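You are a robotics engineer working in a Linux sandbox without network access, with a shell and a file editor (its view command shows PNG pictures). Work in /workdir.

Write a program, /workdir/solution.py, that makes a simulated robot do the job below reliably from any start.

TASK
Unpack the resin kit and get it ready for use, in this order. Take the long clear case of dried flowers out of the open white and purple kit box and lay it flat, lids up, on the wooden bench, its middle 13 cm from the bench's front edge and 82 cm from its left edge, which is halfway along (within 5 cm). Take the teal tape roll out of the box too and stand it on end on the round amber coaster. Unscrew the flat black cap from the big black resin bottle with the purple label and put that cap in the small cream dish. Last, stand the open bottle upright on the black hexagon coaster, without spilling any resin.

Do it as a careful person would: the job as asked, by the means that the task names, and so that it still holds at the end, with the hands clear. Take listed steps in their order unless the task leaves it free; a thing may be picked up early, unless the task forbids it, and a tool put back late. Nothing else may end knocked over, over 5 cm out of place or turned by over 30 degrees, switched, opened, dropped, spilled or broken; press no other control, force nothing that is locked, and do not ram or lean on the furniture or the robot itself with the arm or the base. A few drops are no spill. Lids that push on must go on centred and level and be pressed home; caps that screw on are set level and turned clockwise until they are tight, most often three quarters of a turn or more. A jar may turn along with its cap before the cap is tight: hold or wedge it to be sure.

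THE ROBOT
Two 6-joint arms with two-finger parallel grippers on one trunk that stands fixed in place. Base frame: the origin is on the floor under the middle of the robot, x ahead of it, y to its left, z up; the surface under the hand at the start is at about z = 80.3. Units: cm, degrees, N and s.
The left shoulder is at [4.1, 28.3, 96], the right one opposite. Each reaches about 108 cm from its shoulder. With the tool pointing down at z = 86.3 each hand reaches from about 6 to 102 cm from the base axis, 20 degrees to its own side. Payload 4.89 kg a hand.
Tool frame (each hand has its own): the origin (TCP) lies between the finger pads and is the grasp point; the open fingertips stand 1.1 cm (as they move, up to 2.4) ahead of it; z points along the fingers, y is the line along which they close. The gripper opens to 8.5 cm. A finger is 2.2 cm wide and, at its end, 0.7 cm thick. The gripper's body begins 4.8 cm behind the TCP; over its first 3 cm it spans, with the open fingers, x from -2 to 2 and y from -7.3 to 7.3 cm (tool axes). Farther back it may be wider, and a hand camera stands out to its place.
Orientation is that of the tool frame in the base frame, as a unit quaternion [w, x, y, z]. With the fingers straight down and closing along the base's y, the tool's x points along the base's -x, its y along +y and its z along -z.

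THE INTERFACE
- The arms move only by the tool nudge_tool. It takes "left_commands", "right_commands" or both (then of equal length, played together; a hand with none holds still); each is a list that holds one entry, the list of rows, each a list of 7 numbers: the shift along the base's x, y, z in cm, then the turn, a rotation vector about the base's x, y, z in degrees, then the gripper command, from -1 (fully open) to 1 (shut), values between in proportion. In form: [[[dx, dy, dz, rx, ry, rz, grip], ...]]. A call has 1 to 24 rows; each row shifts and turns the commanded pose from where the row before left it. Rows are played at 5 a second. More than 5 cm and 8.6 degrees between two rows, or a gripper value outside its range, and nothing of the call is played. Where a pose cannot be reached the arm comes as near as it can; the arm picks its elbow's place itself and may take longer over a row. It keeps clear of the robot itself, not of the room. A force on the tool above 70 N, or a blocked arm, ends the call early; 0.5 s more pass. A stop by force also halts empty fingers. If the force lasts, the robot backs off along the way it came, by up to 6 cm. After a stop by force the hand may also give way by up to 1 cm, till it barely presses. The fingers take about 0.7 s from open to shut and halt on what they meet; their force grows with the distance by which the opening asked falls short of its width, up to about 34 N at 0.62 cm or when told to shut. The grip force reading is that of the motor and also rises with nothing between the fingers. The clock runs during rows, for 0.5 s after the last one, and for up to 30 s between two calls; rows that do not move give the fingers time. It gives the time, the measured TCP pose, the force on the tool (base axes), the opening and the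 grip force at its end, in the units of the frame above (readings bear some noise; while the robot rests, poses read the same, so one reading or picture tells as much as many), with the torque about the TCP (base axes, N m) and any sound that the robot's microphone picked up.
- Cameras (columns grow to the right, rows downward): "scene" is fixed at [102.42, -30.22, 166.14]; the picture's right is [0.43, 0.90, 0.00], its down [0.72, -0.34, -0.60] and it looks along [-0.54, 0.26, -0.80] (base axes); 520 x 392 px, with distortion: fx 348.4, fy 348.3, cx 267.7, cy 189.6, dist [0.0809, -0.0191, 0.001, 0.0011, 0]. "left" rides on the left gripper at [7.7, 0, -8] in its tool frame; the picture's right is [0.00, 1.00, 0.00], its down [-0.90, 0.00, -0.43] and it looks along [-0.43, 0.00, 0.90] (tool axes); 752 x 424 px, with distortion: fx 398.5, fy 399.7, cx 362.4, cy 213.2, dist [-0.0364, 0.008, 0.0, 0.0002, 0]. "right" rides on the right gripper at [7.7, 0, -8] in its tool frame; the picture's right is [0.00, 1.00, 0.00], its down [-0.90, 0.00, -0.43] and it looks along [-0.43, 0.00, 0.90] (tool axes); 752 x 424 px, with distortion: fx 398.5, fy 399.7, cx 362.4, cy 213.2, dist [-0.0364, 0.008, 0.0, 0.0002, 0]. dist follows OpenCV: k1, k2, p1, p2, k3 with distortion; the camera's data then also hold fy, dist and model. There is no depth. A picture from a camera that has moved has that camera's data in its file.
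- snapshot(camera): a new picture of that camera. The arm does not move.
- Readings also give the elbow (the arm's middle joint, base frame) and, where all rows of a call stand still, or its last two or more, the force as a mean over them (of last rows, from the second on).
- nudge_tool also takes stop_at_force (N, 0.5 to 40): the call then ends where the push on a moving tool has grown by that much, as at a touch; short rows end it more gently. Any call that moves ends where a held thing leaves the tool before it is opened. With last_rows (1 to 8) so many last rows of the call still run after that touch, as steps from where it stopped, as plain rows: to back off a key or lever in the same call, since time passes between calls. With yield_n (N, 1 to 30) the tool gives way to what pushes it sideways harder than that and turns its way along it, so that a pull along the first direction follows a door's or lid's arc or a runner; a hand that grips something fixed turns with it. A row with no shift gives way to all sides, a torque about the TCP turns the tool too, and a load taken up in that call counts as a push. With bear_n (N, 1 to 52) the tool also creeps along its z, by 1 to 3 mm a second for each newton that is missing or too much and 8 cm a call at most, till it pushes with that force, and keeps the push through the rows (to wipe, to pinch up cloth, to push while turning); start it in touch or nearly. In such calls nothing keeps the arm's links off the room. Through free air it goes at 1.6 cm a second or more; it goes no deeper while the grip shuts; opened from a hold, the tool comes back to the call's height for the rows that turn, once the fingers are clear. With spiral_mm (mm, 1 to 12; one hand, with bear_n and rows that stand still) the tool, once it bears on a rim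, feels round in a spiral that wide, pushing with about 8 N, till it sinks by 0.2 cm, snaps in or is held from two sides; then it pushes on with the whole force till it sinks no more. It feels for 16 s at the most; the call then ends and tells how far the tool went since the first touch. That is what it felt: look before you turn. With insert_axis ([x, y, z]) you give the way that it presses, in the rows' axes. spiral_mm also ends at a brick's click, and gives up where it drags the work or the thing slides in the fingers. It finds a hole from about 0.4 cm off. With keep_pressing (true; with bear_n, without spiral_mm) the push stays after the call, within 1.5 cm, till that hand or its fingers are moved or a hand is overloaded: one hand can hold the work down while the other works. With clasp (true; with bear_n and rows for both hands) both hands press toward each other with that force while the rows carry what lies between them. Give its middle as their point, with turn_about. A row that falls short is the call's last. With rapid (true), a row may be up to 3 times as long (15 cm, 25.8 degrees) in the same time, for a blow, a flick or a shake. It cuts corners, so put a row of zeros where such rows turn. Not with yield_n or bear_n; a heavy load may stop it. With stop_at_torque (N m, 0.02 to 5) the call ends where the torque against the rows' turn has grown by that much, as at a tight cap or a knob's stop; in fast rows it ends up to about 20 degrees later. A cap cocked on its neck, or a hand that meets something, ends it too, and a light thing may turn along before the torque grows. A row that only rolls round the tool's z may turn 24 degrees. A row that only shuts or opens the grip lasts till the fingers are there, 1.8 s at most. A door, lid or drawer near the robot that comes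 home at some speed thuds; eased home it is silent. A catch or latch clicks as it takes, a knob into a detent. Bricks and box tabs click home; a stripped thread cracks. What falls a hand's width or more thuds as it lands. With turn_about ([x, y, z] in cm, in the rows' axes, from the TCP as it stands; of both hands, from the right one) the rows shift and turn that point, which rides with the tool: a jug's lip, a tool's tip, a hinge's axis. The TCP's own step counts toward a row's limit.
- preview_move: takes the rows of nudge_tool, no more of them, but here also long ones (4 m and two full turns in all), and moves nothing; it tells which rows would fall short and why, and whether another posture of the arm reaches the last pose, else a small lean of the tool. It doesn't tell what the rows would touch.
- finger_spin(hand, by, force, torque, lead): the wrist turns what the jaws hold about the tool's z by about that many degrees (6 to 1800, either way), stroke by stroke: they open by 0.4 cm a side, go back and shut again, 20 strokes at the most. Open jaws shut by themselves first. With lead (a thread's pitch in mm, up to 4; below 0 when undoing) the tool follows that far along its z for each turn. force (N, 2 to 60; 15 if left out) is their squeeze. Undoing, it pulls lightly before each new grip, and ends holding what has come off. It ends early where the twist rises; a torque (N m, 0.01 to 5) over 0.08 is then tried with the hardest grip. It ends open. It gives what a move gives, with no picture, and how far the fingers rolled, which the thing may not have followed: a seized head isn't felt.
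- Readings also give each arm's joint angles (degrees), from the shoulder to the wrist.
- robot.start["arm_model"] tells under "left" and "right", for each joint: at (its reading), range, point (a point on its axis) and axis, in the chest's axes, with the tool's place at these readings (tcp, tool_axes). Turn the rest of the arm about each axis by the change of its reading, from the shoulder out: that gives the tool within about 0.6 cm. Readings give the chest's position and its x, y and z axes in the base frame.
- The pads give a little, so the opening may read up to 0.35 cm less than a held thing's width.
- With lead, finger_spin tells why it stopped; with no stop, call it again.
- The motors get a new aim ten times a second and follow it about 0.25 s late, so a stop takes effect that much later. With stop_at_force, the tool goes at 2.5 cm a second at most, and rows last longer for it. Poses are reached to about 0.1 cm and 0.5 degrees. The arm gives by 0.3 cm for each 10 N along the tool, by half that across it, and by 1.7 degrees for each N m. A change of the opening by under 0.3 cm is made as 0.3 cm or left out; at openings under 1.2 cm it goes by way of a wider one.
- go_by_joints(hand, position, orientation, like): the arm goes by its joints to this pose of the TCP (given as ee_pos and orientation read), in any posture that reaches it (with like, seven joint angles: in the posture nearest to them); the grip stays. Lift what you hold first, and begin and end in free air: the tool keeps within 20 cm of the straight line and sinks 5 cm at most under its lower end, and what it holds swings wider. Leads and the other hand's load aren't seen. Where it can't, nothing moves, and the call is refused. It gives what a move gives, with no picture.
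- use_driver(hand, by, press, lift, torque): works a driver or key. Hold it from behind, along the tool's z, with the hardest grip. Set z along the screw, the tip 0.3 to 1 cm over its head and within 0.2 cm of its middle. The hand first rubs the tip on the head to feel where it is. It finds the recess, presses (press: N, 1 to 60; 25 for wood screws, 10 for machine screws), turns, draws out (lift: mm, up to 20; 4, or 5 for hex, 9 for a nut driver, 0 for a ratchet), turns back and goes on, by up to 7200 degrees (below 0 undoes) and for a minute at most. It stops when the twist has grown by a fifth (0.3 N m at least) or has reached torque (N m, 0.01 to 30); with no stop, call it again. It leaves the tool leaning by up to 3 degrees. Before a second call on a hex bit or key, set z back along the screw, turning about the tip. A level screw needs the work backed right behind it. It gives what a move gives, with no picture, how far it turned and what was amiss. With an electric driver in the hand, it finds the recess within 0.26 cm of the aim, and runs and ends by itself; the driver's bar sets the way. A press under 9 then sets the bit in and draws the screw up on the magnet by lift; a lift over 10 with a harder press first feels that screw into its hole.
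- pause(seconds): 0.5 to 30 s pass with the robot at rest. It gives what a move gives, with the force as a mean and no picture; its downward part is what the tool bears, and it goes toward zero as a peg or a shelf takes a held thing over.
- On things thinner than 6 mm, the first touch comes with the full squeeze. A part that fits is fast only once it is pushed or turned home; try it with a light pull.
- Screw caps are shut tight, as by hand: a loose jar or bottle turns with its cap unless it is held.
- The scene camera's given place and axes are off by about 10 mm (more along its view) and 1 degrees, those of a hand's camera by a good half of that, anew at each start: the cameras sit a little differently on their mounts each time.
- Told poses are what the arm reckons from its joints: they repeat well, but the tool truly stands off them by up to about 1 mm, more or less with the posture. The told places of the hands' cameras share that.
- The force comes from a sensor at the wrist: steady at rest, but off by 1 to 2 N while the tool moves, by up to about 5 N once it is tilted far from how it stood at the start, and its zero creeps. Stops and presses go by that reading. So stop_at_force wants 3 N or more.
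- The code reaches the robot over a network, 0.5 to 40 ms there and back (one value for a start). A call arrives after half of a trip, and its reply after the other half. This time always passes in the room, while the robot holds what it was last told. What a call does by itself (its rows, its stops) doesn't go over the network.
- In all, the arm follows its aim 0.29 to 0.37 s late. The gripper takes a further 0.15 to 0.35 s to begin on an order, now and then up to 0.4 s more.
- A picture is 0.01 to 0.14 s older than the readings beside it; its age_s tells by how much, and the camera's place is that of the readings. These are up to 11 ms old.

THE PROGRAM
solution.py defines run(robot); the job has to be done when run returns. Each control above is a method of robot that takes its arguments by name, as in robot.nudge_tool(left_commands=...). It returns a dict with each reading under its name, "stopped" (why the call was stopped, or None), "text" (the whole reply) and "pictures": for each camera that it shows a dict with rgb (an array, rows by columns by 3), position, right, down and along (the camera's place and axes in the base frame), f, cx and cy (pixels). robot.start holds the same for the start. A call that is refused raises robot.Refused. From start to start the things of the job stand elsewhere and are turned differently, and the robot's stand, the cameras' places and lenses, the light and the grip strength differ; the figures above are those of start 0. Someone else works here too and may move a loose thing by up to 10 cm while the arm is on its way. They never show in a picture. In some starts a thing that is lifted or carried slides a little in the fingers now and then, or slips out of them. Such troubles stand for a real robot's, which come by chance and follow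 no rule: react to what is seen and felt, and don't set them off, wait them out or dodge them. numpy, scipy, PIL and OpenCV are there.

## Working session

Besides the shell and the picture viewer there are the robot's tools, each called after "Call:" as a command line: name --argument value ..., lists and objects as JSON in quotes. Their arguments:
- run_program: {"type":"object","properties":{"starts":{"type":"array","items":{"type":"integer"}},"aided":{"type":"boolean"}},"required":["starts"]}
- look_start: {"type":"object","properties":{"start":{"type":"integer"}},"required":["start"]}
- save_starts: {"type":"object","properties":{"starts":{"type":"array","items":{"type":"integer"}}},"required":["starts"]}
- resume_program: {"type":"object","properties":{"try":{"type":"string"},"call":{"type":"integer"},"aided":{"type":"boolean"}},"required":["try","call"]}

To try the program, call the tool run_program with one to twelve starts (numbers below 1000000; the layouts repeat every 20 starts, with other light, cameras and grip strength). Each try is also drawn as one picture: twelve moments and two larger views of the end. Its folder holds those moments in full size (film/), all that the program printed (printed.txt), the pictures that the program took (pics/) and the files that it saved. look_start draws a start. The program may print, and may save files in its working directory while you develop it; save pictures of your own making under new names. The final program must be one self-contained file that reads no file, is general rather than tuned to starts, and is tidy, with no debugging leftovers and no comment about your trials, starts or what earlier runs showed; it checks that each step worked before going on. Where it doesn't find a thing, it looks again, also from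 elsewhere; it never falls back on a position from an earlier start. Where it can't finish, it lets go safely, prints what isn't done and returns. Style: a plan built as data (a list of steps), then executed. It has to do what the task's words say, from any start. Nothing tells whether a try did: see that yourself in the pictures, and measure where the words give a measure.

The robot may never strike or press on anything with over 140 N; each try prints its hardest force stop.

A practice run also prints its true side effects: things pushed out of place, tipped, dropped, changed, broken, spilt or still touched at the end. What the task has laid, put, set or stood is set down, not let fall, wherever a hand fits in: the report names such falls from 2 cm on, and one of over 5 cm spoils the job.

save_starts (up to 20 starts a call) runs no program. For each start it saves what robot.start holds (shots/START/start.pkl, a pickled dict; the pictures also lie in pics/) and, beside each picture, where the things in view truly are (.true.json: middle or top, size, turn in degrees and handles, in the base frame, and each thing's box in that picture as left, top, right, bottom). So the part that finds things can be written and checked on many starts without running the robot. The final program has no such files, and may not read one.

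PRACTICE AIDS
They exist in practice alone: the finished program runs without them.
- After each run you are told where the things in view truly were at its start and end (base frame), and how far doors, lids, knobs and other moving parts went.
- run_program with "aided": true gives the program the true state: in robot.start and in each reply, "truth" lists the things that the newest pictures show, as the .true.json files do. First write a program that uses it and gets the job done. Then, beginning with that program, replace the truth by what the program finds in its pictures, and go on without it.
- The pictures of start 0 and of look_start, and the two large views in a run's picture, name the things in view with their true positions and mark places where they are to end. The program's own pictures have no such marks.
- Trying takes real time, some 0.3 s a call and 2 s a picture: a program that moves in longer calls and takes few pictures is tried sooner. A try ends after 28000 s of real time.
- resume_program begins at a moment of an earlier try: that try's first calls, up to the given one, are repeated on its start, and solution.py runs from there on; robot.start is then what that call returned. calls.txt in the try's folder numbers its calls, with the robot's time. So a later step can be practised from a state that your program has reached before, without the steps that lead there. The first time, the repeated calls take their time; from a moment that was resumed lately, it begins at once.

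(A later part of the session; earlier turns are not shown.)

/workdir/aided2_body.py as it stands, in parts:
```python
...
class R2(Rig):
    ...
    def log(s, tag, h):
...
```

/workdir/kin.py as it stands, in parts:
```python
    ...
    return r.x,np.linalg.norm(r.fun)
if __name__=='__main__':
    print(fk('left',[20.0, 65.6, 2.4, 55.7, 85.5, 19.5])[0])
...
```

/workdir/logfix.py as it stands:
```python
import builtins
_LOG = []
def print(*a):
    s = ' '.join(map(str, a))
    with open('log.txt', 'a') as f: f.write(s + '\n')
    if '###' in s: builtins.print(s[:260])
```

Call:
run_program --starts '[2,3,4,5,6,8,9,10]' --aided true

```text
start 2: the program ran to its end; ended at 232 s after 150 calls; force stops 0; side effects: none; picture: runs/006_start2/film.png
truly, at the start (base frame, cm): dried flower case middle [74.6, 5.3, 85.9], turned -90.0 degrees; craft bench top [43.5, -10.0, 80.0], turned -90.0 degrees; teal tape roll middle [77.0, 15.0, 85.2], turned -90.0 degrees; amber resin coaster middle [53.5, 37.9, 80.3], turned -6.0 degrees; black resin bottle middle [78.2, -22.0, 86.0], turned -105.0 degrees; cream trinket dish middle [48.9, -56.2, 81.0], turned -66.0 degrees; black hexagon coaster middle [48.7, 11.1, 80.3], turned 94.0 degrees; flat black cap middle [78.2, -22.0, 91.4], turned -105.0 degrees; key ring middle [67.1, -23.0, 81.0], turned 50.0 degrees; key ring middle [66.8, -22.6, 80.8], turned -20.0 degrees; key ring middle [66.4, -22.3, 80.5], turned -90.0 degrees; oblong bezel frame middle [69.5, -22.0, 81.3], turned 150.0 degrees; teardrop bezel frame middle [70.0, -18.8, 80.8], turned -11.0 degrees; oval bezel tray middle [69.9, -19.1, 80.5], turned -8.0 degrees; zip bag middle [70.8, -22.2, 80.9]; large zip bag middle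 [68.5, -27.7, 80.5]
truly, at the end (base frame, cm): dried flower case middle [43.5, -10.1, 80.5], turned -90.0 degrees; craft bench top [43.5, -10.0, 80.0], turned -90.0 degrees; teal tape roll middle [53.4, 37.8, 83.1], turned -90.0 degrees; amber resin coaster middle [53.5, 37.9, 80.3], turned -6.0 degrees; black resin bottle middle [48.7, 11.1, 86.3], turned -87.0 degrees; cream trinket dish middle [48.9, -56.2, 81.0], turned -66.0 degrees; black hexagon coaster middle [48.7, 11.1, 80.3], turned 94.0 degrees; flat black cap middle [52.7, -37.9, 81.1], turned -103.0 degrees; deep paperweight mould middle [61.0, -45.5, 81.0], turned -90.0 degrees; bookmark mould middle [60.5, -56.0, 80.3], turned -86.0 degrees; square tile mould middle [67.5, -46.0, 80.4], turned -96.0 degrees; round coaster mould middle [69.5, -57.0, 80.5], turned -90.0 degrees; small powder brush middle [72.5, 33.9, 80.4], turned -85.0 degrees; pink sprig lid middle [45.0, -15.4, 81.1], turned to -0.0 degrees (shut 0.0, open 100.0); red blossom lid middle [42.0, -15.4, 81.1], turned to -0.0 degrees (shut 0.0, open 100.0); oval pendant mould middle [74.0, -46.0, 80.4], turned -82.0 degrees
truly, parts that move: pink blossom lid turns from 0 (shut) to 100 (open) degrees: -0 at the start, -0 to -0 on the way, -0 at the end; blue blossom lid turns from 0 (shut) to 100 (open) degrees: -0 at the start, -0 to -0 on the way, -0 at the end; white blossom lid turns from 0 (shut) to 100 (open) degrees: -0 at the start, -0 to -0 on the way, 0 at the end; purple sprig lid turns from 0 (shut) to 100 (open) degrees: -0 at the start, -0 to -0 on the way, -0 at the end; yellow blossom lid turns from 0 (shut) to 100 (open) degrees: -0 at the start, -0 to -0 on the way, 0 at the end; purple blossom lid turns from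 0 (shut) to 100 (open) degrees: -0 at the start, -0 to -0 on the way, -0 at the end; red blossom lid turns from 0 (shut) to 100 (open) degrees: -0 at the start, -0 to -0 on the way, -0 at the end; teal sprig lid turns from 0 (shut) to 100 (open) degrees: -0 at the start, -0 to -0 on the way, 0 at the end
   ### MOVED flat black cap [52.7, -3.2, 91.5] -96.0 -> [52.5, -4.2, 91.1] -87.0 0 hands [45.04, 40.04, 111.96] [52.56, -3.94, 102.84]
   ### SLIP stopped in row 21 (right hand): the held thing left the tool; the commanded pose is now the measured one

start 3: the program ran to its end; ended at 237 s after 154 calls; force stops 0; side effects: none; picture: runs/006_start3/film.png
truly, at the start (base frame, cm): dried flower case middle [74.6, 0.3, 85.9], turned -90.0 degrees; craft bench top [43.5, -15.0, 80.0], turned -90.0 degrees; teal tape roll middle [77.0, 10.0, 85.2], turned -90.0 degrees; amber resin coaster middle [48.7, 46.6, 80.3], turned -43.0 degrees; black resin bottle middle [78.2, -27.0, 86.0], turned -105.0 degrees; cream trinket dish middle [52.2, -42.8, 81.0], turned -44.0 degrees; black hexagon coaster middle [44.3, 3.8, 80.3], turned -128.0 degrees; flat black cap middle [78.2, -27.0, 91.4], turned -105.0 degrees; small powder brush middle [63.8, 33.5, 80.4], turned -85.0 degrees; gold jump ring middle [66.2, -32.2, 80.4], turned -90.0 degrees; gold jump ring middle [67.1, -32.6, 80.4], turned -40.0 degrees; gold jump ring middle [65.8, -31.4, 80.4], turned 60.0 degrees; large zip bag middle [68.5, -32.7, 80.5]; key ring middle [67.1, -28.0, 81.0], turned 50.0 degrees; key ring middle [66.8, -27.6, 80.8], turned -20.0 degrees; purple sprig lid middle [76.1, 5.6, 86.5], turned to -0.0 degrees (shut 0.0, open 100.0)
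truly, at the end (base frame, cm): dried flower case middle [43.5, -15.0, 80.5], turned -90.0 degrees; craft bench top [43.5, -15.0, 80.0], turned -90.0 degrees; teal tape roll middle [48.7, 46.6, 83.1], turned -90.0 degrees; amber resin coaster middle [48.7, 46.6, 80.3], turned -43.0 degrees; black resin bottle middle [44.4, 3.8, 86.3], turned -95.0 degrees; cream trinket dish middle [52.3, -42.8, 81.0], turned -44.0 degrees; black hexagon coaster middle [44.3, 3.8, 80.3], turned -128.0 degrees; flat black cap middle [52.3, -42.8, 81.5], turned -155.0 degrees; deep paperweight mould middle [61.0, -50.5, 81.0], turned -90.0 degrees; small powder brush middle [63.8, 33.5, 80.4], turned -85.0 degrees; bookmark mould middle [60.5, -61.0, 80.3], turned -86.0 degrees; square tile mould middle [67.5, -51.0, 80.4], turned -96.0 degrees; pink sprig lid middle [45.0, -20.3, 81.1], turned to -0.0 degrees (shut 0.0, open 100.0); red blossom lid middle [42.1, -20.3, 81.1], turned to -0.0 degrees (shut 0.0, open 100.0); dried pink sprig middle [44.9, -20.2, 80.3], turned 107.0 degrees; dried red blossom middle [42.1, -20.2, 80.3], turned 34.0 degrees
truly, parts that move: purple sprig lid turns from 0 (shut) to 100 (open) degrees: -0 at the start, -0 to -0 on the way, -0 at the end; white blossom lid turns from 0 (shut) to 100 (open) degrees: -0 at the start, -0 to 0.1 on the way, 0 at the end; yellow sprig lid turns from 0 (shut) to 100 (open) degrees: -0 at the start, -0 to -0 on the way, -0 at the end; yellow blossom lid turns from 0 (shut) to 100 (open) degrees: -0 at the start, -0 to -0 on the way, 0 at the end; cream sprig lid turns from 0 (shut) to 100 (open) degrees: -0 at the start, -0 to -0 on the way, 0 at the end; pink blossom lid turns from 0 (shut) to 100 (open) degrees: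 -0 at the start, -0 to -0 on the way, -0 at the end; blue blossom lid turns from 0 (shut) to 100 (open) degrees: -0 at the start, -0 to -0 on the way, -0 at the end; purple blossom lid turns from 0 (shut) to 100 (open) degrees: -0 at the start, -0 to -0 on the way, -0 at the end

start 4: the program ran to its end; ended at 245 s after 155 calls; force stops 0; side effects: none; picture: runs/006_start4/film.png
truly, at the start (base frame, cm): dried flower case middle [79.6, -4.7, 85.9], turned -90.0 degrees; craft bench top [48.5, -20.0, 80.0], turned -90.0 degrees; teal tape roll middle [82.0, 5.0, 85.2], turned -90.0 degrees; amber resin coaster middle [57.2, 38.3, 80.3], turned 53.0 degrees; black resin bottle middle [83.2, -32.0, 86.0], turned -105.0 degrees; cream trinket dish middle [41.9, -33.2, 81.0], turned -69.0 degrees; black hexagon coaster middle [49.4, 20.0, 80.3], turned 126.0 degrees; flat black cap middle [83.2, -32.0, 91.4], turned -105.0 degrees; key ring middle [72.1, -33.0, 81.0], turned 50.0 degrees; key ring middle [71.8, -32.6, 80.8], turned -20.0 degrees; key ring middle [71.4, -32.3, 80.5], turned -90.0 degrees; oblong bezel frame middle [74.5, -32.0, 81.3], turned 150.0 degrees; teardrop bezel frame middle [75.0, -28.8, 80.8], turned -11.0 degrees; gold jump ring middle [71.2, -37.2, 80.4], turned -90.0 degrees; oval bezel tray middle [74.9, -29.1, 80.5], turned -8.0 degrees; zip bag middle [75.7, -32.3, 80.9]
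truly, at the end (base frame, cm): dried flower case middle [48.5, -20.0, 80.5], turned -90.0 degrees; craft bench top [48.5, -20.0, 80.0], turned -90.0 degrees; teal tape roll middle [57.2, 38.3, 83.1], turned -90.0 degrees; amber resin coaster middle [57.2, 38.3, 80.3], turned 53.0 degrees; black resin bottle middle [49.5, 20.0, 86.3], turned -95.0 degrees; cream trinket dish middle [41.9, -33.2, 81.0], turned -69.0 degrees; black hexagon coaster middle [49.4, 20.0, 80.3], turned 126.0 degrees; flat black cap middle [41.8, -33.2, 81.5], turned -156.0 degrees; red blossom lid middle [47.0, -25.3, 81.1], turned to -0.0 degrees (shut 0.0, open 100.0); pink sprig lid middle [49.9, -25.3, 81.1], turned to -0.0 degrees (shut 0.0, open 100.0); dried red blossom middle [47.2, -25.2, 80.3], turned 33.0 degrees; dried pink sprig middle [49.8, -25.2, 80.3], turned 106.0 degrees; dried leaf middle [49.8, -25.2, 80.2], turned -47.0 degrees; purple blossom lid middle [46.9, -23.2, 81.1], turned to -0.0 degrees (shut 0.0, open 100.0); red sprig lid middle [50.0, -23.2, 81.1], turned to -0.0 degrees (shut 0.0, open 100.0); dried purple blossom middle [47.0, -23.4, 80.3], turned -88.0 degrees
truly, parts that move: pink blossom lid turns from 0 (shut) to 100 (open) degrees: -0 at the start, -0 to -0 on the way, -0 at the end; blue blossom lid turns from 0 (shut) to 100 (open) degrees: -0 at the start, -0 to -0 on the way, -0 at the end; purple sprig lid turns from 0 (shut) to 100 (open) degrees: -0 at the start, -0 to -0 on the way, -0 at the end; white blossom lid turns from 0 (shut) to 100 (open) degrees: -0 at the start, -0 to -0 on the way, 0 at the end; yellow blossom lid turns from 0 (shut) to 100 (open) degrees: -0 at the start, -0 to -0 on the way, 0 at the end; red blossom lid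 turns from 0 (shut) to 100 (open) degrees: -0 at the start, -0 to -0 on the way, -0 at the end; purple blossom lid turns from 0 (shut) to 100 (open) degrees: -0 at the start, -0 to -0 on the way, -0 at the end; cream sprig lid turns from 0 (shut) to 100 (open) degrees: -0 at the start, -0 to -0 on the way, 0 at the end

start 5: the program ran to its end; ended at 239 s after 155 calls; force stops 0; side effects: none; picture: runs/006_start5/film.png
truly, at the start (base frame, cm): dried flower case middle [79.6, 5.3, 85.9], turned -90.0 degrees; craft bench top [48.5, -10.0, 80.0], turned -90.0 degrees; teal tape roll middle [82.0, 15.0, 85.2], turned -90.0 degrees; amber resin coaster middle [43.0, 39.6, 80.3], turned -176.0 degrees; black resin bottle middle [83.2, -22.0, 86.0], turned -105.0 degrees; cream trinket dish middle [52.0, -54.0, 81.0], turned 162.0 degrees; black hexagon coaster middle [46.0, 10.9, 80.3], turned -131.0 degrees; flat black cap middle [83.2, -22.0, 91.4], turned -105.0 degrees; deep paperweight mould middle [66.0, -45.5, 81.0], turned -90.0 degrees; large zip bag middle [73.5, -27.7, 80.5]; key ring middle [72.1, -23.0, 81.0], turned 50.0 degrees; square tile mould middle [72.5, -46.0, 80.4], turned -96.0 degrees; key ring middle [71.8, -22.6, 80.8], turned -20.0 degrees; key ring middle [71.4, -22.3, 80.5], turned -90.0 degrees; oblong bezel frame middle [74.5, -22.0, 81.3], turned 150.0 degrees; small powder brush middle [71.8, 38.5, 80.4], turned -85.0 degrees
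truly, at the end (base frame, cm): dried flower case middle [48.6, -10.0, 80.5], turned -90.0 degrees; craft bench top [48.5, -10.0, 80.0], turned -90.0 degrees; teal tape roll middle [43.0, 39.7, 83.1], turned -90.0 degrees; amber resin coaster middle [43.0, 39.6, 80.3], turned -176.0 degrees; black resin bottle middle [46.0, 10.8, 86.3], turned -95.0 degrees; cream trinket dish middle [52.0, -53.9, 81.0], turned 161.0 degrees; black hexagon coaster middle [46.0, 10.9, 80.3], turned -131.0 degrees; flat black cap middle [51.9, -53.9, 81.5], turned -156.0 degrees; deep paperweight mould middle [66.0, -45.5, 81.0], turned -90.0 degrees; bookmark mould middle [65.5, -56.0, 80.3], turned -86.0 degrees; small powder brush middle [71.8, 38.5, 80.4], turned -85.0 degrees; square tile mould middle [72.5, -46.0, 80.4], turned -96.0 degrees; red blossom lid middle [47.1, -15.3, 81.1], turned to -0.0 degrees (shut 0.0, open 100.0); pink sprig lid middle [50.1, -15.3, 81.1], turned to -0.0 degrees (shut 0.0, open 100.0); dried red blossom middle [47.2, -15.3, 80.3], turned 34.0 degrees; dried pink sprig middle [49.9, -15.3, 80.3], turned 107.0 degrees
truly, parts that move: pink blossom lid turns from 0 (shut) to 100 (open) degrees: -0 at the start, -0 to -0 on the way, -0 at the end; yellow blossom lid turns from 0 (shut) to 100 (open) degrees: -0 at the start, -0 to -0 on the way, 0 at the end; purple blossom lid turns from 0 (shut) to 100 (open) degrees: -0 at the start, -0 to -0 on the way, -0 at the end; cream sprig lid turns from 0 (shut) to 100 (open) degrees: -0 at the start, -0 to -0 on the way, 0 at the end; blue blossom lid turns from 0 (shut) to 100 (open) degrees: -0 at the start, -0 to -0 on the way, -0 at the end; purple sprig lid turns from 0 (shut) to 100 (open)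 degrees: -0 at the start, -0 to -0 on the way, -0 at the end; red blossom lid turns from 0 (shut) to 100 (open) degrees: -0 at the start, -0 to -0 on the way, -0 at the end; white blossom lid turns from 0 (shut) to 100 (open) degrees: -0 at the start, -0 to -0 on the way, 0 at the end

start 6: the program ran to its end; ended at 238 s after 154 calls; force stops 0; side effects: none; picture: runs/006_start6/film.png
truly, at the start (base frame, cm): dried flower case middle [79.6, 0.3, 85.9], turned -90.0 degrees; craft bench top [48.5, -15.0, 80.0], turned -90.0 degrees; teal tape roll middle [82.0, 10.0, 85.2], turned -90.0 degrees; amber resin coaster middle [53.9, 36.0, 80.3], turned 77.0 degrees; black resin bottle middle [83.2, -27.0, 86.0], turned -105.0 degrees; cream trinket dish middle [48.8, -41.5, 81.0], turned 179.0 degrees; black hexagon coaster middle [55.5, 0.4, 80.3], turned 1.0 degrees; key ring middle [72.1, -28.0, 81.0], turned 50.0 degrees; pink blossom lid middle [78.1, 5.6, 86.5], turned to -0.0 degrees (shut 0.0, open 100.0); key ring middle [71.8, -27.6, 80.8], turned -20.0 degrees; flat black cap middle [83.2, -27.0, 91.4], turned -105.0 degrees; key ring middle [71.4, -27.3, 80.5], turned -90.0 degrees; blue blossom lid middle [78.1, 3.5, 86.5], turned to -0.0 degrees (shut 0.0, open 100.0); large zip bag middle [73.5, -32.7, 80.5]; dried pink blossom middle [78.3, 5.5, 85.7], turned 132.0 degrees; deep paperweight mould middle [66.0, -50.5, 81.0], turned -90.0 degrees
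truly, at the end (base frame, cm): dried flower case middle [48.5, -15.1, 80.5], turned -90.0 degrees; craft bench top [48.5, -15.0, 80.0], turned -90.0 degrees; teal tape roll middle [53.9, 36.0, 83.1], turned -90.0 degrees; amber resin coaster middle [53.9, 36.0, 80.3], turned 77.0 degrees; black resin bottle middle [55.5, 0.3, 86.3], turned -95.0 degrees; cream trinket dish middle [48.8, -41.5, 81.0], turned 179.0 degrees; black hexagon coaster middle [55.5, 0.4, 80.3], turned 1.0 degrees; flat black cap middle [48.9, -41.5, 81.5], turned -155.0 degrees; deep paperweight mould middle [66.0, -50.5, 81.0], turned -90.0 degrees; red blossom lid middle [47.0, -20.4, 81.1], turned to -0.0 degrees (shut 0.0, open 100.0); pink sprig lid middle [49.9, -20.4, 81.1], turned to -0.0 degrees (shut 0.0, open 100.0); dried red blossom middle [47.1, -20.3, 80.3], turned 33.0 degrees; dried pink sprig middle [49.8, -20.3, 80.3], turned 106.0 degrees; dried leaf middle [49.8, -20.3, 80.2], turned -47.0 degrees; purple blossom lid middle [46.9, -18.3, 81.1], turned to -0.0 degrees (shut 0.0, open 100.0); bookmark mould middle [65.5, -61.0, 80.3], turned -86.0 degrees
truly, parts that move: pink blossom lid turns from 0 (shut) to 100 (open) degrees: -0 at the start, -0 to -0 on the way, -0 at the end; blue blossom lid turns from 0 (shut) to 100 (open) degrees: -0 at the start, -0 to -0 on the way, -0 at the end; white blossom lid turns from 0 (shut) to 100 (open) degrees: -0 at the start, -0 to -0 on the way, 0 at the end; purple sprig lid turns from 0 (shut) to 100 (open) degrees: -0 at the start, -0 to -0 on the way, -0 at the end; yellow sprig lid turns from 0 (shut) to 100 (open) degrees: -0 at the start, -0 to -0 on the way, -0 at the end; yellow blossom lid turns from 0 (shut) to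 100 (open) degrees: -0 at the start, -0 to -0 on the way, 0 at the end; purple blossom lid turns from 0 (shut) to 100 (open) degrees: -0 at the start, -0 to -0 on the way, -0 at the end; red blossom lid turns from 0 (shut) to 100 (open) degrees: -0 at the start, -0 to -0 on the way, -0 at the end

start 8: the program ran to its end; ended at 250 s after 155 calls; force stops 0; side effects: none; picture: runs/006_start8/film.png
truly, at the start (base frame, cm): dried flower case middle [79.6, -4.7, 85.9], turned -90.0 degrees; craft bench top [48.5, -20.0, 80.0], turned -90.0 degrees; teal tape roll middle [82.0, 5.0, 85.2], turned -90.0 degrees; amber resin coaster middle [45.3, 14.6, 80.3], turned -66.0 degrees; black resin bottle middle [83.2, -32.0, 86.0], turned -105.0 degrees; cream trinket dish middle [43.9, -61.4, 81.0], turned 115.0 degrees; black hexagon coaster middle [41.7, -2.4, 80.3], turned -99.0 degrees; small powder brush middle [67.7, 28.5, 80.4], turned -85.0 degrees; pink blossom lid middle [78.1, 0.6, 86.5], turned to -0.0 degrees (shut 0.0, open 100.0); dried pink blossom middle [78.3, 0.5, 85.7], turned 132.0 degrees; blue blossom lid middle [78.1, -1.5, 86.5], turned to -0.0 degrees (shut 0.0, open 100.0); dried blue blossom middle [78.1, -1.6, 85.7], turned -95.0 degrees; dried leaf middle [78.4, -1.3, 85.5], turned -65.0 degrees; white blossom lid middle [78.1, -3.6, 86.5], turned to -0.0 degrees (shut 0.0, open 100.0); dried white blossom middle [78.1, -3.8, 85.7], turned 154.0 degrees; dried leaf middle [78.4, -3.5, 85.5], turned -43.0 degrees
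truly, at the end (base frame, cm): dried flower case middle [48.4, -20.1, 80.5], turned -90.0 degrees; craft bench top [48.5, -20.0, 80.0], turned -90.0 degrees; teal tape roll middle [45.4, 14.6, 83.1], turned -90.0 degrees; amber resin coaster middle [45.3, 14.6, 80.3], turned -66.0 degrees; black resin bottle middle [41.7, -2.4, 86.3], turned -95.0 degrees; cream trinket dish middle [43.9, -61.3, 81.0], turned 114.0 degrees; black hexagon coaster middle [41.7, -2.4, 80.3], turned -99.0 degrees; flat black cap middle [43.8, -61.3, 81.5], turned -155.0 degrees; red blossom lid middle [47.0, -25.4, 81.1], turned to -0.0 degrees (shut 0.0, open 100.0); pink sprig lid middle [49.9, -25.4, 81.1], turned to -0.0 degrees (shut 0.0, open 100.0); dried red blossom middle [47.2, -25.3, 80.3], turned 33.0 degrees; dried pink sprig middle [50.0, -25.3, 80.3], turned 107.0 degrees; dried leaf middle [50.0, -25.3, 80.2], turned -47.0 degrees; purple blossom lid middle [46.9, -23.3, 81.1], turned to -0.0 degrees (shut 0.0, open 100.0); red sprig lid middle [50.0, -23.3, 81.1], turned to -0.0 degrees (shut 0.0, open 100.0); dried purple blossom middle [47.0, -23.5, 80.3], turned -89.0 degrees
truly, parts that move: pink blossom lid turns from 0 (shut) to 100 (open) degrees: -0 at the start, -0 to -0 on the way, -0 at the end; blue blossom lid turns from 0 (shut) to 100 (open) degrees: -0 at the start, -0 to -0 on the way, -0 at the end; white blossom lid turns from 0 (shut) to 100 (open) degrees: -0 at the start, -0 to -0 on the way, 0 at the end; purple sprig lid turns from 0 (shut) to 100 (open) degrees: -0 at the start, -0 to -0 on the way, -0 at the end; yellow blossom lid turns from 0 (shut) to 100 (open) degrees: -0 at the start, -0 to -0 on the way, 0 at the end; yellow sprig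 lid turns from 0 (shut) to 100 (open) degrees: -0 at the start, -0 to -0 on the way, -0 at the end; red blossom lid turns from 0 (shut) to 100 (open) degrees: -0 at the start, -0 to -0 on the way, -0 at the end; pink sprig lid turns from 0 (shut) to 100 (open) degrees: -0 at the start, -0 to -0 on the way, -0 at the end

start 9: the program ran to its end; ended at 247 s after 155 calls; force stops 0; side effects: amber blank was pushed out of place; black blank was pushed out of place; bezel bag was pushed out of place; picture: runs/006_start9/film.png
truly, at the start (base frame, cm): dried flower case middle [74.6, -4.7, 85.9], turned -90.0 degrees; craft bench top [43.5, -20.0, 80.0], turned -90.0 degrees; teal tape roll middle [77.0, 5.0, 85.2], turned -90.0 degrees; amber resin coaster middle [48.3, 2.0, 80.3], turned -82.0 degrees; black resin bottle middle [78.2, -32.0, 86.0], turned -105.0 degrees; cream trinket dish middle [50.7, -35.4, 81.0], turned 71.0 degrees; black hexagon coaster middle [42.2, 11.7, 80.3], turned -1.0 degrees; small powder brush middle [69.6, 28.5, 80.4], turned -85.0 degrees; pink blossom lid middle [73.1, 0.6, 86.5], turned to -0.0 degrees (shut 0.0, open 100.0); dried pink blossom middle [73.3, 0.5, 85.7], turned 132.0 degrees; blue blossom lid middle [73.1, -1.5, 86.5], turned to -0.0 degrees (shut 0.0, open 100.0); purple sprig lid middle [76.1, 0.6, 86.5], turned to -0.0 degrees (shut 0.0, open 100.0); dried purple sprig middle [75.9, 0.5, 85.7], turned 6.0 degrees; dried leaf middle [73.4, -1.3, 85.5], turned -65.0 degrees; dried blue blossom middle [73.1, -1.6, 85.7], turned -95.0 degrees; dried leaf middle [75.9, 0.5, 85.5], turned -21.0 degrees
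truly, at the end (base frame, cm): dried flower case middle [43.4, -20.1, 80.5], turned -90.0 degrees; craft bench top [43.5, -20.0, 80.0], turned -90.0 degrees; teal tape roll middle [50.0, 8.4, 83.1], turned -129.0 degrees; amber resin coaster middle [50.2, 8.7, 80.3], turned -118.0 degrees; black resin bottle middle [38.4, 17.2, 85.7], turned -95.0 degrees; cream trinket dish middle [50.7, -35.4, 81.0], turned 70.0 degrees; black hexagon coaster middle [33.4, 21.8, 80.3], turned 1.0 degrees; flat black cap middle [50.8, -35.3, 81.5], turned -145.0 degrees; teardrop bezel frame middle [57.5, -31.1, 80.8], turned 71.0 degrees; deep paperweight mould middle [61.0, -55.5, 81.0], turned -90.0 degrees; pink sprig lid middle [44.9, -25.4, 81.1], turned to -0.0 degrees (shut 0.0, open 100.0); key ring middle [61.3, -34.0, 81.0], turned 95.0 degrees; key ring middle [60.8, -34.0, 80.8], turned 25.0 degrees; key ring middle [60.3, -34.1, 80.5], turned -45.0 degrees; red blossom lid middle [42.0, -25.4, 81.1], turned to -0.0 degrees (shut 0.0, open 100.0); oval bezel tray middle [57.8, -31.1, 80.5], turned 74.0 degrees
truly, parts that move: pink blossom lid turns from 0 (shut) to 100 (open) degrees: -0 at the start, -0 to -0 on the way, -0 at the end; blue blossom lid turns from 0 (shut) to 100 (open) degrees: -0 at the start, -0 to -0 on the way, -0 at the end; purple sprig lid turns from 0 (shut) to 100 (open) degrees: -0 at the start, -0 to -0 on the way, -0 at the end; white blossom lid turns from 0 (shut) to 100 (open) degrees: -0 at the start, -0 to -0 on the way, 0 at the end; yellow sprig lid turns from 0 (shut) to 100 (open) degrees: -0 at the start, -0 to -0 on the way, -0 at the end; pink sprig lid turns from 0 (shut) to 100 (open) degrees: -0 at the start, -0 to -0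 on the way, -0 at the end; red blossom lid turns from 0 (shut) to 100 (open) degrees: -0 at the start, -0 to -0 on the way, -0 at the end; purple blossom lid turns from 0 (shut) to 100 (open) degrees: -0 at the start, -0 to -0 on the way, -0 at the end
   ### MOVED teal tape roll [48.4, 2.0, 83.1] -96.0 -> [50.0, 8.4, 83.1] -129.0 0 hands [45.01, 40.01, 112.05] [43.83, 7.17, 90.35]
   ### MOVED amber resin coaster [48.3, 2.0, 80.3] -82.0 -> [50.2, 8.7, 80.3] -118.0 0 hands [45.01, 40.01, 112.05] [43.83, 7.17, 90.35]
   ### MOVED black hexagon coaster [42.2, 11.7, 80.3] -1.0 -> [40.7, 14.3, 80.3] -1.0 0 hands [45.01, 40.01, 112.05] [43.83, 7.17, 90.35]
   ### MOVED black hexagon coaster [40.7, 14.3, 80.3] -1.0 -> [38.4, 17.5, 80.3] -6.0 0 hands [45.02, 40.01, 112.04] [42.36, 11.68, 90.32]
   ### MOVED black hexagon coaster [38.4, 17.5, 80.3] -6.0 -> [33.7, 21.7, 80.3] 1.0 0 hands [45.01, 39.99, 112.06] [38.6, 17.46, 90.34]

start 10: the program ran to its end; ended at 249 s after 154 calls; force stops 0; side effects: black blank tipped; black blank was pushed out of place; picture: runs/006_start10/film.png
truly, at the start (base frame, cm): dried flower case middle [74.6, -4.7, 85.9], turned -90.0 degrees; craft bench top [43.5, -20.0, 80.0], turned -90.0 degrees; teal tape roll middle [77.0, 5.0, 85.2], turned -90.0 degrees; amber resin coaster middle [38.2, 25.2, 80.3], turned 107.0 degrees; black resin bottle middle [78.2, -32.0, 86.0], turned -105.0 degrees; cream trinket dish middle [35.4, -51.3, 81.0], turned -102.0 degrees; black hexagon coaster middle [36.3, 6.0, 80.3], turned 157.0 degrees; flat black cap middle [78.2, -32.0, 91.4], turned -105.0 degrees; oblong bezel frame middle [69.5, -32.0, 81.3], turned 150.0 degrees; key ring middle [67.1, -33.0, 81.0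], turned 50.0 degrees; zip bag middle [70.7, -32.3, 80.9]; key ring middle [66.8, -32.6, 80.8], turned -20.0 degrees; large zip bag middle [68.5, -37.7, 80.5]; hexagon bezel frame middle [71.9, -32.8, 80.8], turned 170.0 degrees; gold jump ring middle [68.0, -37.4, 80.4], turned 10.0 degrees; gold jump ring middle [65.9, -35.4, 80.4], turned 109.0 degrees
truly, at the end (base frame, cm): dried flower case middle [43.4, -20.1, 80.5], turned -90.0 degrees; craft bench top [43.5, -20.0, 80.0], turned -90.0 degrees; teal tape roll middle [38.1, 25.2, 83.1], turned -84.0 degrees; amber resin coaster middle [38.2, 25.2, 80.3], turned 107.0 degrees; black resin bottle middle [31.3, 9.0, 85.7], turned -94.0 degrees; cream trinket dish middle [35.3, -51.3, 81.0], turned -102.0 degrees; flat black cap middle [35.3, -51.2, 81.5], turned -155.0 degrees; deep paperweight mould middle [61.0, -55.5, 81.0], turned -90.0 degrees; pink sprig lid middle [44.9, -25.4, 81.1], turned to -0.0 degrees (shut 0.0, open 100.0); red blossom lid middle [42.0, -25.4, 81.1], turned to -0.0 degrees (shut 0.0, open 100.0); dried pink sprig middle [44.8, -25.3, 80.3], turned 107.0 degrees; dried red blossom middle [42.1, -25.3, 80.3], turned 34.0 degrees; dried leaf middle [44.8, -25.3, 80.2], turned -47.0 degrees; red sprig lid middle [45.0, -23.3, 81.1], turned to -0.0 degrees (shut 0.0, open 100.0); purple blossom lid middle [41.9, -23.3, 81.1], turned to -0.0 degrees (shut 0.0, open 100.0); dried red sprig middle [44.8, -23.5, 80.3], turned -38.0 degrees
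truly, parts that move: white blossom lid turns from 0 (shut) to 100 (open) degrees: -0 at the start, -0 to -0 on the way, 0 at the end; yellow sprig lid turns from 0 (shut) to 100 (open) degrees: -0 at the start, -0 to -0 on the way, -0 at the end; pink blossom lid turns from 0 (shut) to 100 (open) degrees: -0 at the start, -0 to -0 on the way, -0 at the end; blue blossom lid turns from 0 (shut) to 100 (open) degrees: -0 at the start, -0 to -0 on the way, -0 at the end; purple sprig lid turns from 0 (shut) to 100 (open) degrees: -0 at the start, -0 to -0 on the way, -0 at the end; yellow blossom lid turns from 0 (shut) to 100 (open) degrees: -0 at the start, -0 to -0 on the way, 0 at the end; red blossom lid turns from 0 (shut) to 100 (open) degrees: -0 at the start, -0 to -0 on the way, -0 at the end; purple blossom lid turns from 0 (shut) to 100 (open) degrees: -0 at the start, -0 to -0 on the way, -0 at the end
   ### MOVED black hexagon coaster [36.3, 6.0, 80.3] 157.0 -> [31.3, 9.7, 80.3] -179.0 0 hands [45.01, 39.92, 112.1] [36.3, 6.01, 90.23]
   ### MOVED black hexagon coaster [31.3, 9.7, 80.3] -179.0 -> [22.0, -1.3, 4.9] 156.0 180 hands [45.0, 39.91, 112.11] [31.31, 9.68, 90.19]
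```

```bash
cd /workdir; f() { sed 's/\["stopped.*//' | cut -c1-150; }; echo S2; sed -n '/== do_bring/,/== do_cap/p' runs/006_start2/log.txt | f | sed -n '9,20p'; grep -B4 -A3 SLIP runs/006_start2/log.txt | f; echo S9; grep "rel=" runs/006_start9/log.txt | f | awk '{print $1,$2,$4,$5,$6,$7,$8,$9,$11,$12,$13,$14,$15,$16}' ; echo S10; grep "rel=" runs/006_start10/log.txt | f | awk '{print $1,$4,$5,$6,$12,$13,$14,$15,$16}'
```

```text
S2
 119.6 jaws   r p=[78.23, -21.98, 88.59] F=[-0.4, 0.7, 0.6] Tz=0.0 w=3.74   
 120.8 move   r p=[78.21, -21.97, 90.18] F=[-0.4, 0.3, -2.5] Tz=-0.02 w=3.74 rel=[0.0, 0.0, 2.6] yaw=-105.0 tilt=0  
 126.8 move   r p=[52.58, -3.91, 90.18] F=[0.2, 0.4, -0.1] Tz=0.0 w=3.77 rel=[-0.1, -0.0, 3.8] yaw=-96.0 tilt=7  
 128.0 move   r p=[52.61, -3.92, 89.9] F=[-0.1, 0.1, 0.3] Tz=-0.02 w=3.77 rel=[-0.1, -0.1, 3.8] yaw=-96.0 tilt=7 stopped in row 4 (right hand): TOUCH 
 130.7 jaws   r p=[52.52, -3.96, 89.79] F=[0.3, 0.3, 0.4] Tz=-0.02 w=6.99 rel=[-0.2, -0.1, 3.7] yaw=-96.0 tilt=7  
   ### MOVED flat black cap [52.7, -3.2, 91.5] -96.0 -> [52.5, -4.2, 91.1] -87.0 0 hands [45.04, 40.04, 111.96] [52.56, -3.94, 102.84]
 132.1 move   r p=[52.56, -3.94, 102.84] F=[0.1, 0.1, -0.3] Tz=-0.02 w=7.03   
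== do_cap
      TRUE black resin bottle [52.5, -4.2, 85.8] -87.0 0
 183.7 move   r p=[52.52, -4.19, 95.76] F=[-0.1, 0.4, 0.0] Tz=-0.02 w=2.77 rel=[0.1, -0.0, 1.5] yaw=-8.0 tilt=0  
 185.7 move   r p=[53.0, -13.23, 95.79] F=[-0.3, 0.6, 0.5] Tz=-0.01 w=2.77 rel=[0.1, 0.0, 1.5] yaw=-63.0 tilt=0  
 190.2 move   r p=[53.61, -42.17, 89.55] F=[-0.6, 0.5, 0.1] Tz=0.0 w=0.0 rel=[-1.2, 4.1, 8.0] yaw=-110.0 tilt=13 stopped in row 21 (right hand): the h
   ### SLIP stopped in row 21 (right hand): the held thing left the tool; the commanded pose is now the measured one
      TRUE flat black cap [52.7, -37.9, 81.1] -103.0 0
 193.8 jaws   r p=[53.61, -42.21, 89.56] F=[-0.4, 0.7, 0.0] Tz=-0.01 w=8.51   
 195.0 move   r p=[53.58, -42.16, 101.56] F=[-0.2, 0.2, -0.1] Tz=-0.02 w=8.51   
S9
50.8 move p=[74.58, -4.7, 90.47] F=[-0.3, -0.2, -0.4] w=5.32 rel=[-0.1, -0.0, 1.7] yaw=-90.0 tilt=0
53.1 move p=[62.61, -4.66, 90.5] F=[-0.3, -0.1, 0.0] w=5.32 rel=[-0.1, 0.1, 1.5] yaw=-90.0 tilt=4
54.7 move p=[61.65, -4.68, 84.95] F=[0.3, 0.1, 0.3] w=5.32 rel=[-0.1, 0.1, 1.5] yaw=-90.0 tilt=4
58.6 move p=[43.57, -20.04, 84.96] F=[-0.2, 0.4, -0.5] w=5.32 rel=[-0.0, 0.1, 1.5] yaw=-90.0 tilt=4
61.5 move p=[43.48, -20.01, 82.18] F=[-0.2, -0.1, 1.0] w=5.32 rel=[-0.0, 0.1, 1.5] yaw=-90.0 tilt=4
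63.4 jaws p=[43.41, -20.12, 82.15] F=[-0.2, 0.2, -0.1] w=6.99 rel=[-0.1, 0.0, 1.5] yaw=-90.0 tilt=4
86.8 move p=[77.0, 4.94, 91.52] F=[0.4, -0.4, -0.7] w=4.52 rel=[0.1, -0.0, 1.1] yaw=-90.0 tilt=0
89.3 move p=[64.07, 5.02, 91.52] F=[0.5, -0.2, -0.2] w=4.48 rel=[0.1, 0.0, 1.1] yaw=-95.0 tilt=0
90.8 move p=[62.95, 5.01, 85.98] F=[0.5, -0.1, 0.2] w=4.48 rel=[-0.0, 0.0, 1.1] yaw=-95.0 tilt=0
93.9 move p=[48.4, -3.95, 85.98] F=[0.3, -0.1, 0.1] w=4.48 rel=[0.0, 0.0, 1.1] yaw=-95.0 tilt=0
95.5 move p=[48.2, 2.05, 85.48] F=[-0.1, -0.7, -0.1] w=4.48 rel=[0.0, 0.0, 1.1] yaw=-95.0 tilt=0
96.5 move p=[48.33, 1.93, 85.47] F=[0.0, -0.6, -0.6] w=4.48 rel=[0.1, -0.0, 1.1] yaw=-95.0 tilt=0
98.5 move p=[48.39, 2.0, 84.21] F=[-0.1, -0.4, 1.0] w=4.48 rel=[0.0, 0.0, 1.1] yaw=-96.0 tilt=0
100.2 jaws p=[48.39, 2.0, 84.21] F=[-0.1, -0.2, 0.5] w=7.09 rel=[0.0, 0.0, 1.1] yaw=-96.0 tilt=0
125.8 move p=[78.23, -32.02, 90.22] F=[-0.1, -0.3, -2.2] w=3.76 rel=[-0.1, -0.0, 2.6] yaw=-105.0 tilt=0
130.3 move p=[52.54, -20.0, 90.13] F=[-0.2, 0.1, -0.1] w=3.76 rel=[-0.2, -0.0, 4.1] yaw=-95.0 tilt=2
131.5 move p=[52.57, -19.99, 89.9] F=[0.3, -0.1, 0.2] w=3.76 rel=[-0.2, -0.0, 4.2] yaw=-95.0 tilt=1
133.3 jaws p=[52.57, -19.99, 89.9] F=[0.1, -0.1, 0.1] w=7.05 rel=[-0.2, -0.0, 4.2] yaw=-95.0 tilt=1
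177.3 pull p=[52.73, -19.92, 93.06] F=[0.4, -0.4, -1.1] w=2.75 rel=[-0.2, 0.0, 1.6] yaw=-124.0 tilt=0
188.7 pull p=[52.68, -19.88, 93.91] F=[-0.1, 0.2, -0.5] w=2.75 rel=[0.0, 0.0, 1.6] yaw=-13.0 tilt=1
190.3 move p=[52.68, -19.92, 95.87] F=[0.4, 0.4, -0.3] w=2.75 rel=[0.0, -0.0, 1.7] yaw=-13.0 tilt=1
192.4 move p=[51.89, -28.86, 95.86] F=[0.1, 0.2, 0.0] w=2.68 rel=[-0.1, -0.0, 1.7] yaw=-61.0 tilt=1
195.4 move p=[55.78, -35.33, 86.56] F=[-0.3, 0.0, 0.5] w=2.68 rel=[-0.0, 0.0, 1.5] yaw=-145.0 tilt=0
196.9 move p=[50.74, -35.43, 85.01] F=[0.0, 0.0, 0.1] w=2.68 rel=[0.0, 0.0, 1.4] yaw=-145.0 tilt=0
197.9 move p=[50.64, -35.39, 85.0] F=[0.2, -0.2, -0.2] w=2.68 rel=[-0.1, -0.0, 1.5] yaw=-145.0 tilt=0
200.4 move p=[50.78, -35.37, 82.92] F=[-0.3, -0.3, 0.5] w=2.68 rel=[-0.0, -0.0, 1.4] yaw=-145.0 tilt=0
202.3 jaws p=[50.76, -35.37, 82.97] F=[-0.6, -0.4, 2.4] w=3.55 rel=[-0.0, -0.0, 1.5] yaw=-145.0 tilt=0
229.8 move p=[52.64, -19.83, 90.29] F=[0.1, -0.4, -0.5] w=3.8 rel=[0.4, 0.0, 4.6] yaw=-95.0 tilt=0
236.8 move p=[42.36, 11.68, 90.32] F=[1.2, -5.3, 17.0] w=3.72 rel=[0.3, 0.1, 4.6] yaw=-95.0 tilt=0
238.8 move p=[38.6, 17.46, 90.34] F=[5.2, -6.5, 25.3] w=3.72 rel=[0.4, 0.0, 4.6] yaw=-95.0 tilt=0
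239.8 move p=[38.46, 17.53, 90.31] F=[0.4, -0.7, -0.2] w=3.72 rel=[0.4, 0.1, 4.6] yaw=-95.0 tilt=0
241.8 jaws p=[38.3, 17.54, 90.3] F=[-0.2, -0.6, -0.1] w=6.99 rel=[0.3, -0.1, 4.6] yaw=-95.0 tilt=0
S10
51.9 p=[74.57, -4.66, 90.45] rel=[0.0, -0.0, 1.8] yaw=-90.0 tilt=0
54.2 p=[62.62, -4.79, 90.51] rel=[0.0, 0.0, 1.7] yaw=-90.0 tilt=0
55.7 p=[61.59, -4.7, 85.05] rel=[0.0, -0.0, 1.8] yaw=-90.0 tilt=0
59.5 p=[43.46, -20.06, 85.02] rel=[0.0, 0.1, 1.7] yaw=-90.0 tilt=0
62.5 p=[43.44, -20.02, 82.23] rel=[0.1, -0.1, 1.7] yaw=-90.0 tilt=0
64.2 p=[43.44, -20.03, 82.23] rel=[0.1, -0.1, 1.7] yaw=-90.0 tilt=0
87.8 p=[76.99, 4.91, 91.43] rel=[-0.0, -0.1, 1.2] yaw=-90.0 tilt=0
90.3 p=[64.04, 5.09, 91.51] rel=[0.0, -0.0, 1.2] yaw=-90.0 tilt=0
91.8 p=[63.05, 4.97, 86.0] rel=[-0.1, -0.1, 1.2] yaw=-90.0 tilt=0
96.5 p=[38.22, 19.13, 86.02] rel=[-0.0, -0.1, 1.2] yaw=-85.0 tilt=0
98.3 p=[38.18, 25.18, 85.57] rel=[0.0, -0.1, 1.3] yaw=-85.0 tilt=0
99.2 p=[38.22, 25.29, 85.45] rel=[0.0, -0.1, 1.2] yaw=-85.0 tilt=0
101.0 p=[38.21, 25.19, 84.35] rel=[0.0, -0.0, 1.2] yaw=-85.0 tilt=0
102.9 p=[38.21, 25.18, 84.35] rel=[0.0, -0.0, 1.2] yaw=-85.0 tilt=0
127.5 p=[78.22, -32.04, 90.18] rel=[-0.0, 0.0, 2.6] yaw=-105.0 tilt=0
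132.4 p=[52.61, -13.93, 90.19] rel=[-0.0, 0.0, 2.6] yaw=-95.0 tilt=0
134.6 p=[52.65, -13.92, 88.33] rel=[-0.0, 0.0, 2.6] yaw=-95.0 tilt=0
136.5 p=[52.65, -13.92, 88.33] rel=[-0.0, 0.0, 2.6] yaw=-95.0 tilt=0
179.4 p=[52.51, -13.91, 93.02] rel=[-0.0, -0.0, 1.5] yaw=-125.0 tilt=0
190.6 p=[52.52, -13.92, 93.89] rel=[-0.0, -0.0, 1.6] yaw=-15.0 tilt=0
192.1 p=[52.51, -13.93, 95.88] rel=[-0.0, -0.0, 1.6] yaw=-15.0 tilt=0
194.2 p=[51.74, -22.88, 95.87] rel=[0.0, 0.0, 1.6] yaw=-70.0 tilt=0
199.3 p=[40.33, -51.21, 86.46] rel=[0.0, 0.0, 1.6] yaw=-155.0 tilt=1
200.8 p=[35.44, -51.29, 85.02] rel=[0.0, -0.0, 1.6] yaw=-155.0 tilt=1
201.7 p=[35.34, -51.26, 85.01] rel=[0.0, -0.0, 1.6] yaw=-155.0 tilt=1
204.0 p=[35.35, -51.29, 83.03] rel=[0.1, -0.0, 1.5] yaw=-155.0 tilt=0
205.7 p=[35.35, -51.28, 83.06] rel=[0.1, -0.0, 1.6] yaw=-155.0 tilt=0
234.0 p=[52.49, -14.03, 90.19] rel=[-0.0, -0.0, 2.7] yaw=-95.0 tilt=0
239.1 p=[36.3, 6.01, 90.23] rel=[0.6, -0.0, 4.5] yaw=-94.0 tilt=1
241.0 p=[31.31, 9.68, 90.19] rel=[0.7, 0.0, 4.5] yaw=-94.0 tilt=1
242.1 p=[31.25, 9.67, 90.17] rel=[0.6, -0.1, 4.5] yaw=-94.0 tilt=1
243.9 p=[31.23, 9.68, 90.17] rel=[0.7, -0.1, 4.5] yaw=-94.0 tilt=1
```

```bash
cd /workdir
cat > sn.py <<'E'
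import sys,glob,pickle,cv2,numpy as np
def load(run,tag,k=0):
    fs=sorted(glob.glob(f'/workdir/runs/{run}/snap_*_{tag}.pkl'))
    return pickle.load(open(fs[k],'rb')) if len(fs)>k else None
def truth(d,n):
    for t in d['truth']:
        if t['name']==n: return t
def mont(ims,nc,out,sc=1):
    H=max(i.shape[0] for i in ims);W=max(i.shape[1] for i in ims)
    ims=[cv2.copyMakeBorder(i if i.ndim==3 else cv2.cvtColor(i,cv2.COLOR_GRAY2RGB),0,H-i.shape[0],0,W-i.shape[1],0) for i in ims]
    while len(ims)%nc: ims.append(np.zeros_like(ims[0]))
    M=np.vstack([np.hstack(ims[i:i+nc]) for i in range(0,len(ims),nc)])
    if sc!=1: M=cv2.resize(M,None,fx=sc,fy=sc,interpolation=cv2.INTER_AREA if sc<1 else cv2.INTER_CUBIC)
    cv2.imwrite(out,M[...,::-1])
if __name__=='__main__':
    out,nc,sc=sys.argv[1],int(sys.argv[2]),float(sys.argv[3]); ims=[]
    for a in sys.argv[4:]:
        run,tags=a.split(':')
        for t in tags.split(','):
            k=0
            if '#' in t: t,k=t.split('#'); k=int(k)
            im=load(run,t,k)['pic']['rgb'].copy(); cv2.putText(im,t,(5,20),0,0.7,(255,255,0),2); ims.append(im)
    mont(ims,nc,out,sc)
E
python3 sn.py view/a.png 3 0.68 006_start9:left_front1,left_back,left_cal1,right_front1,right_back,right_cal3,caseA,caseB,caseC,caseLaid,tapeB,amberHeld
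python3 sn.py view/b.png 3 0.68 006_start5:bottleA,bottleB,bottleC,bottleSet,right_held,atcap,dishHeld,dishOver,capIn,openB,hexOver,done
```

```text
(no output)
```

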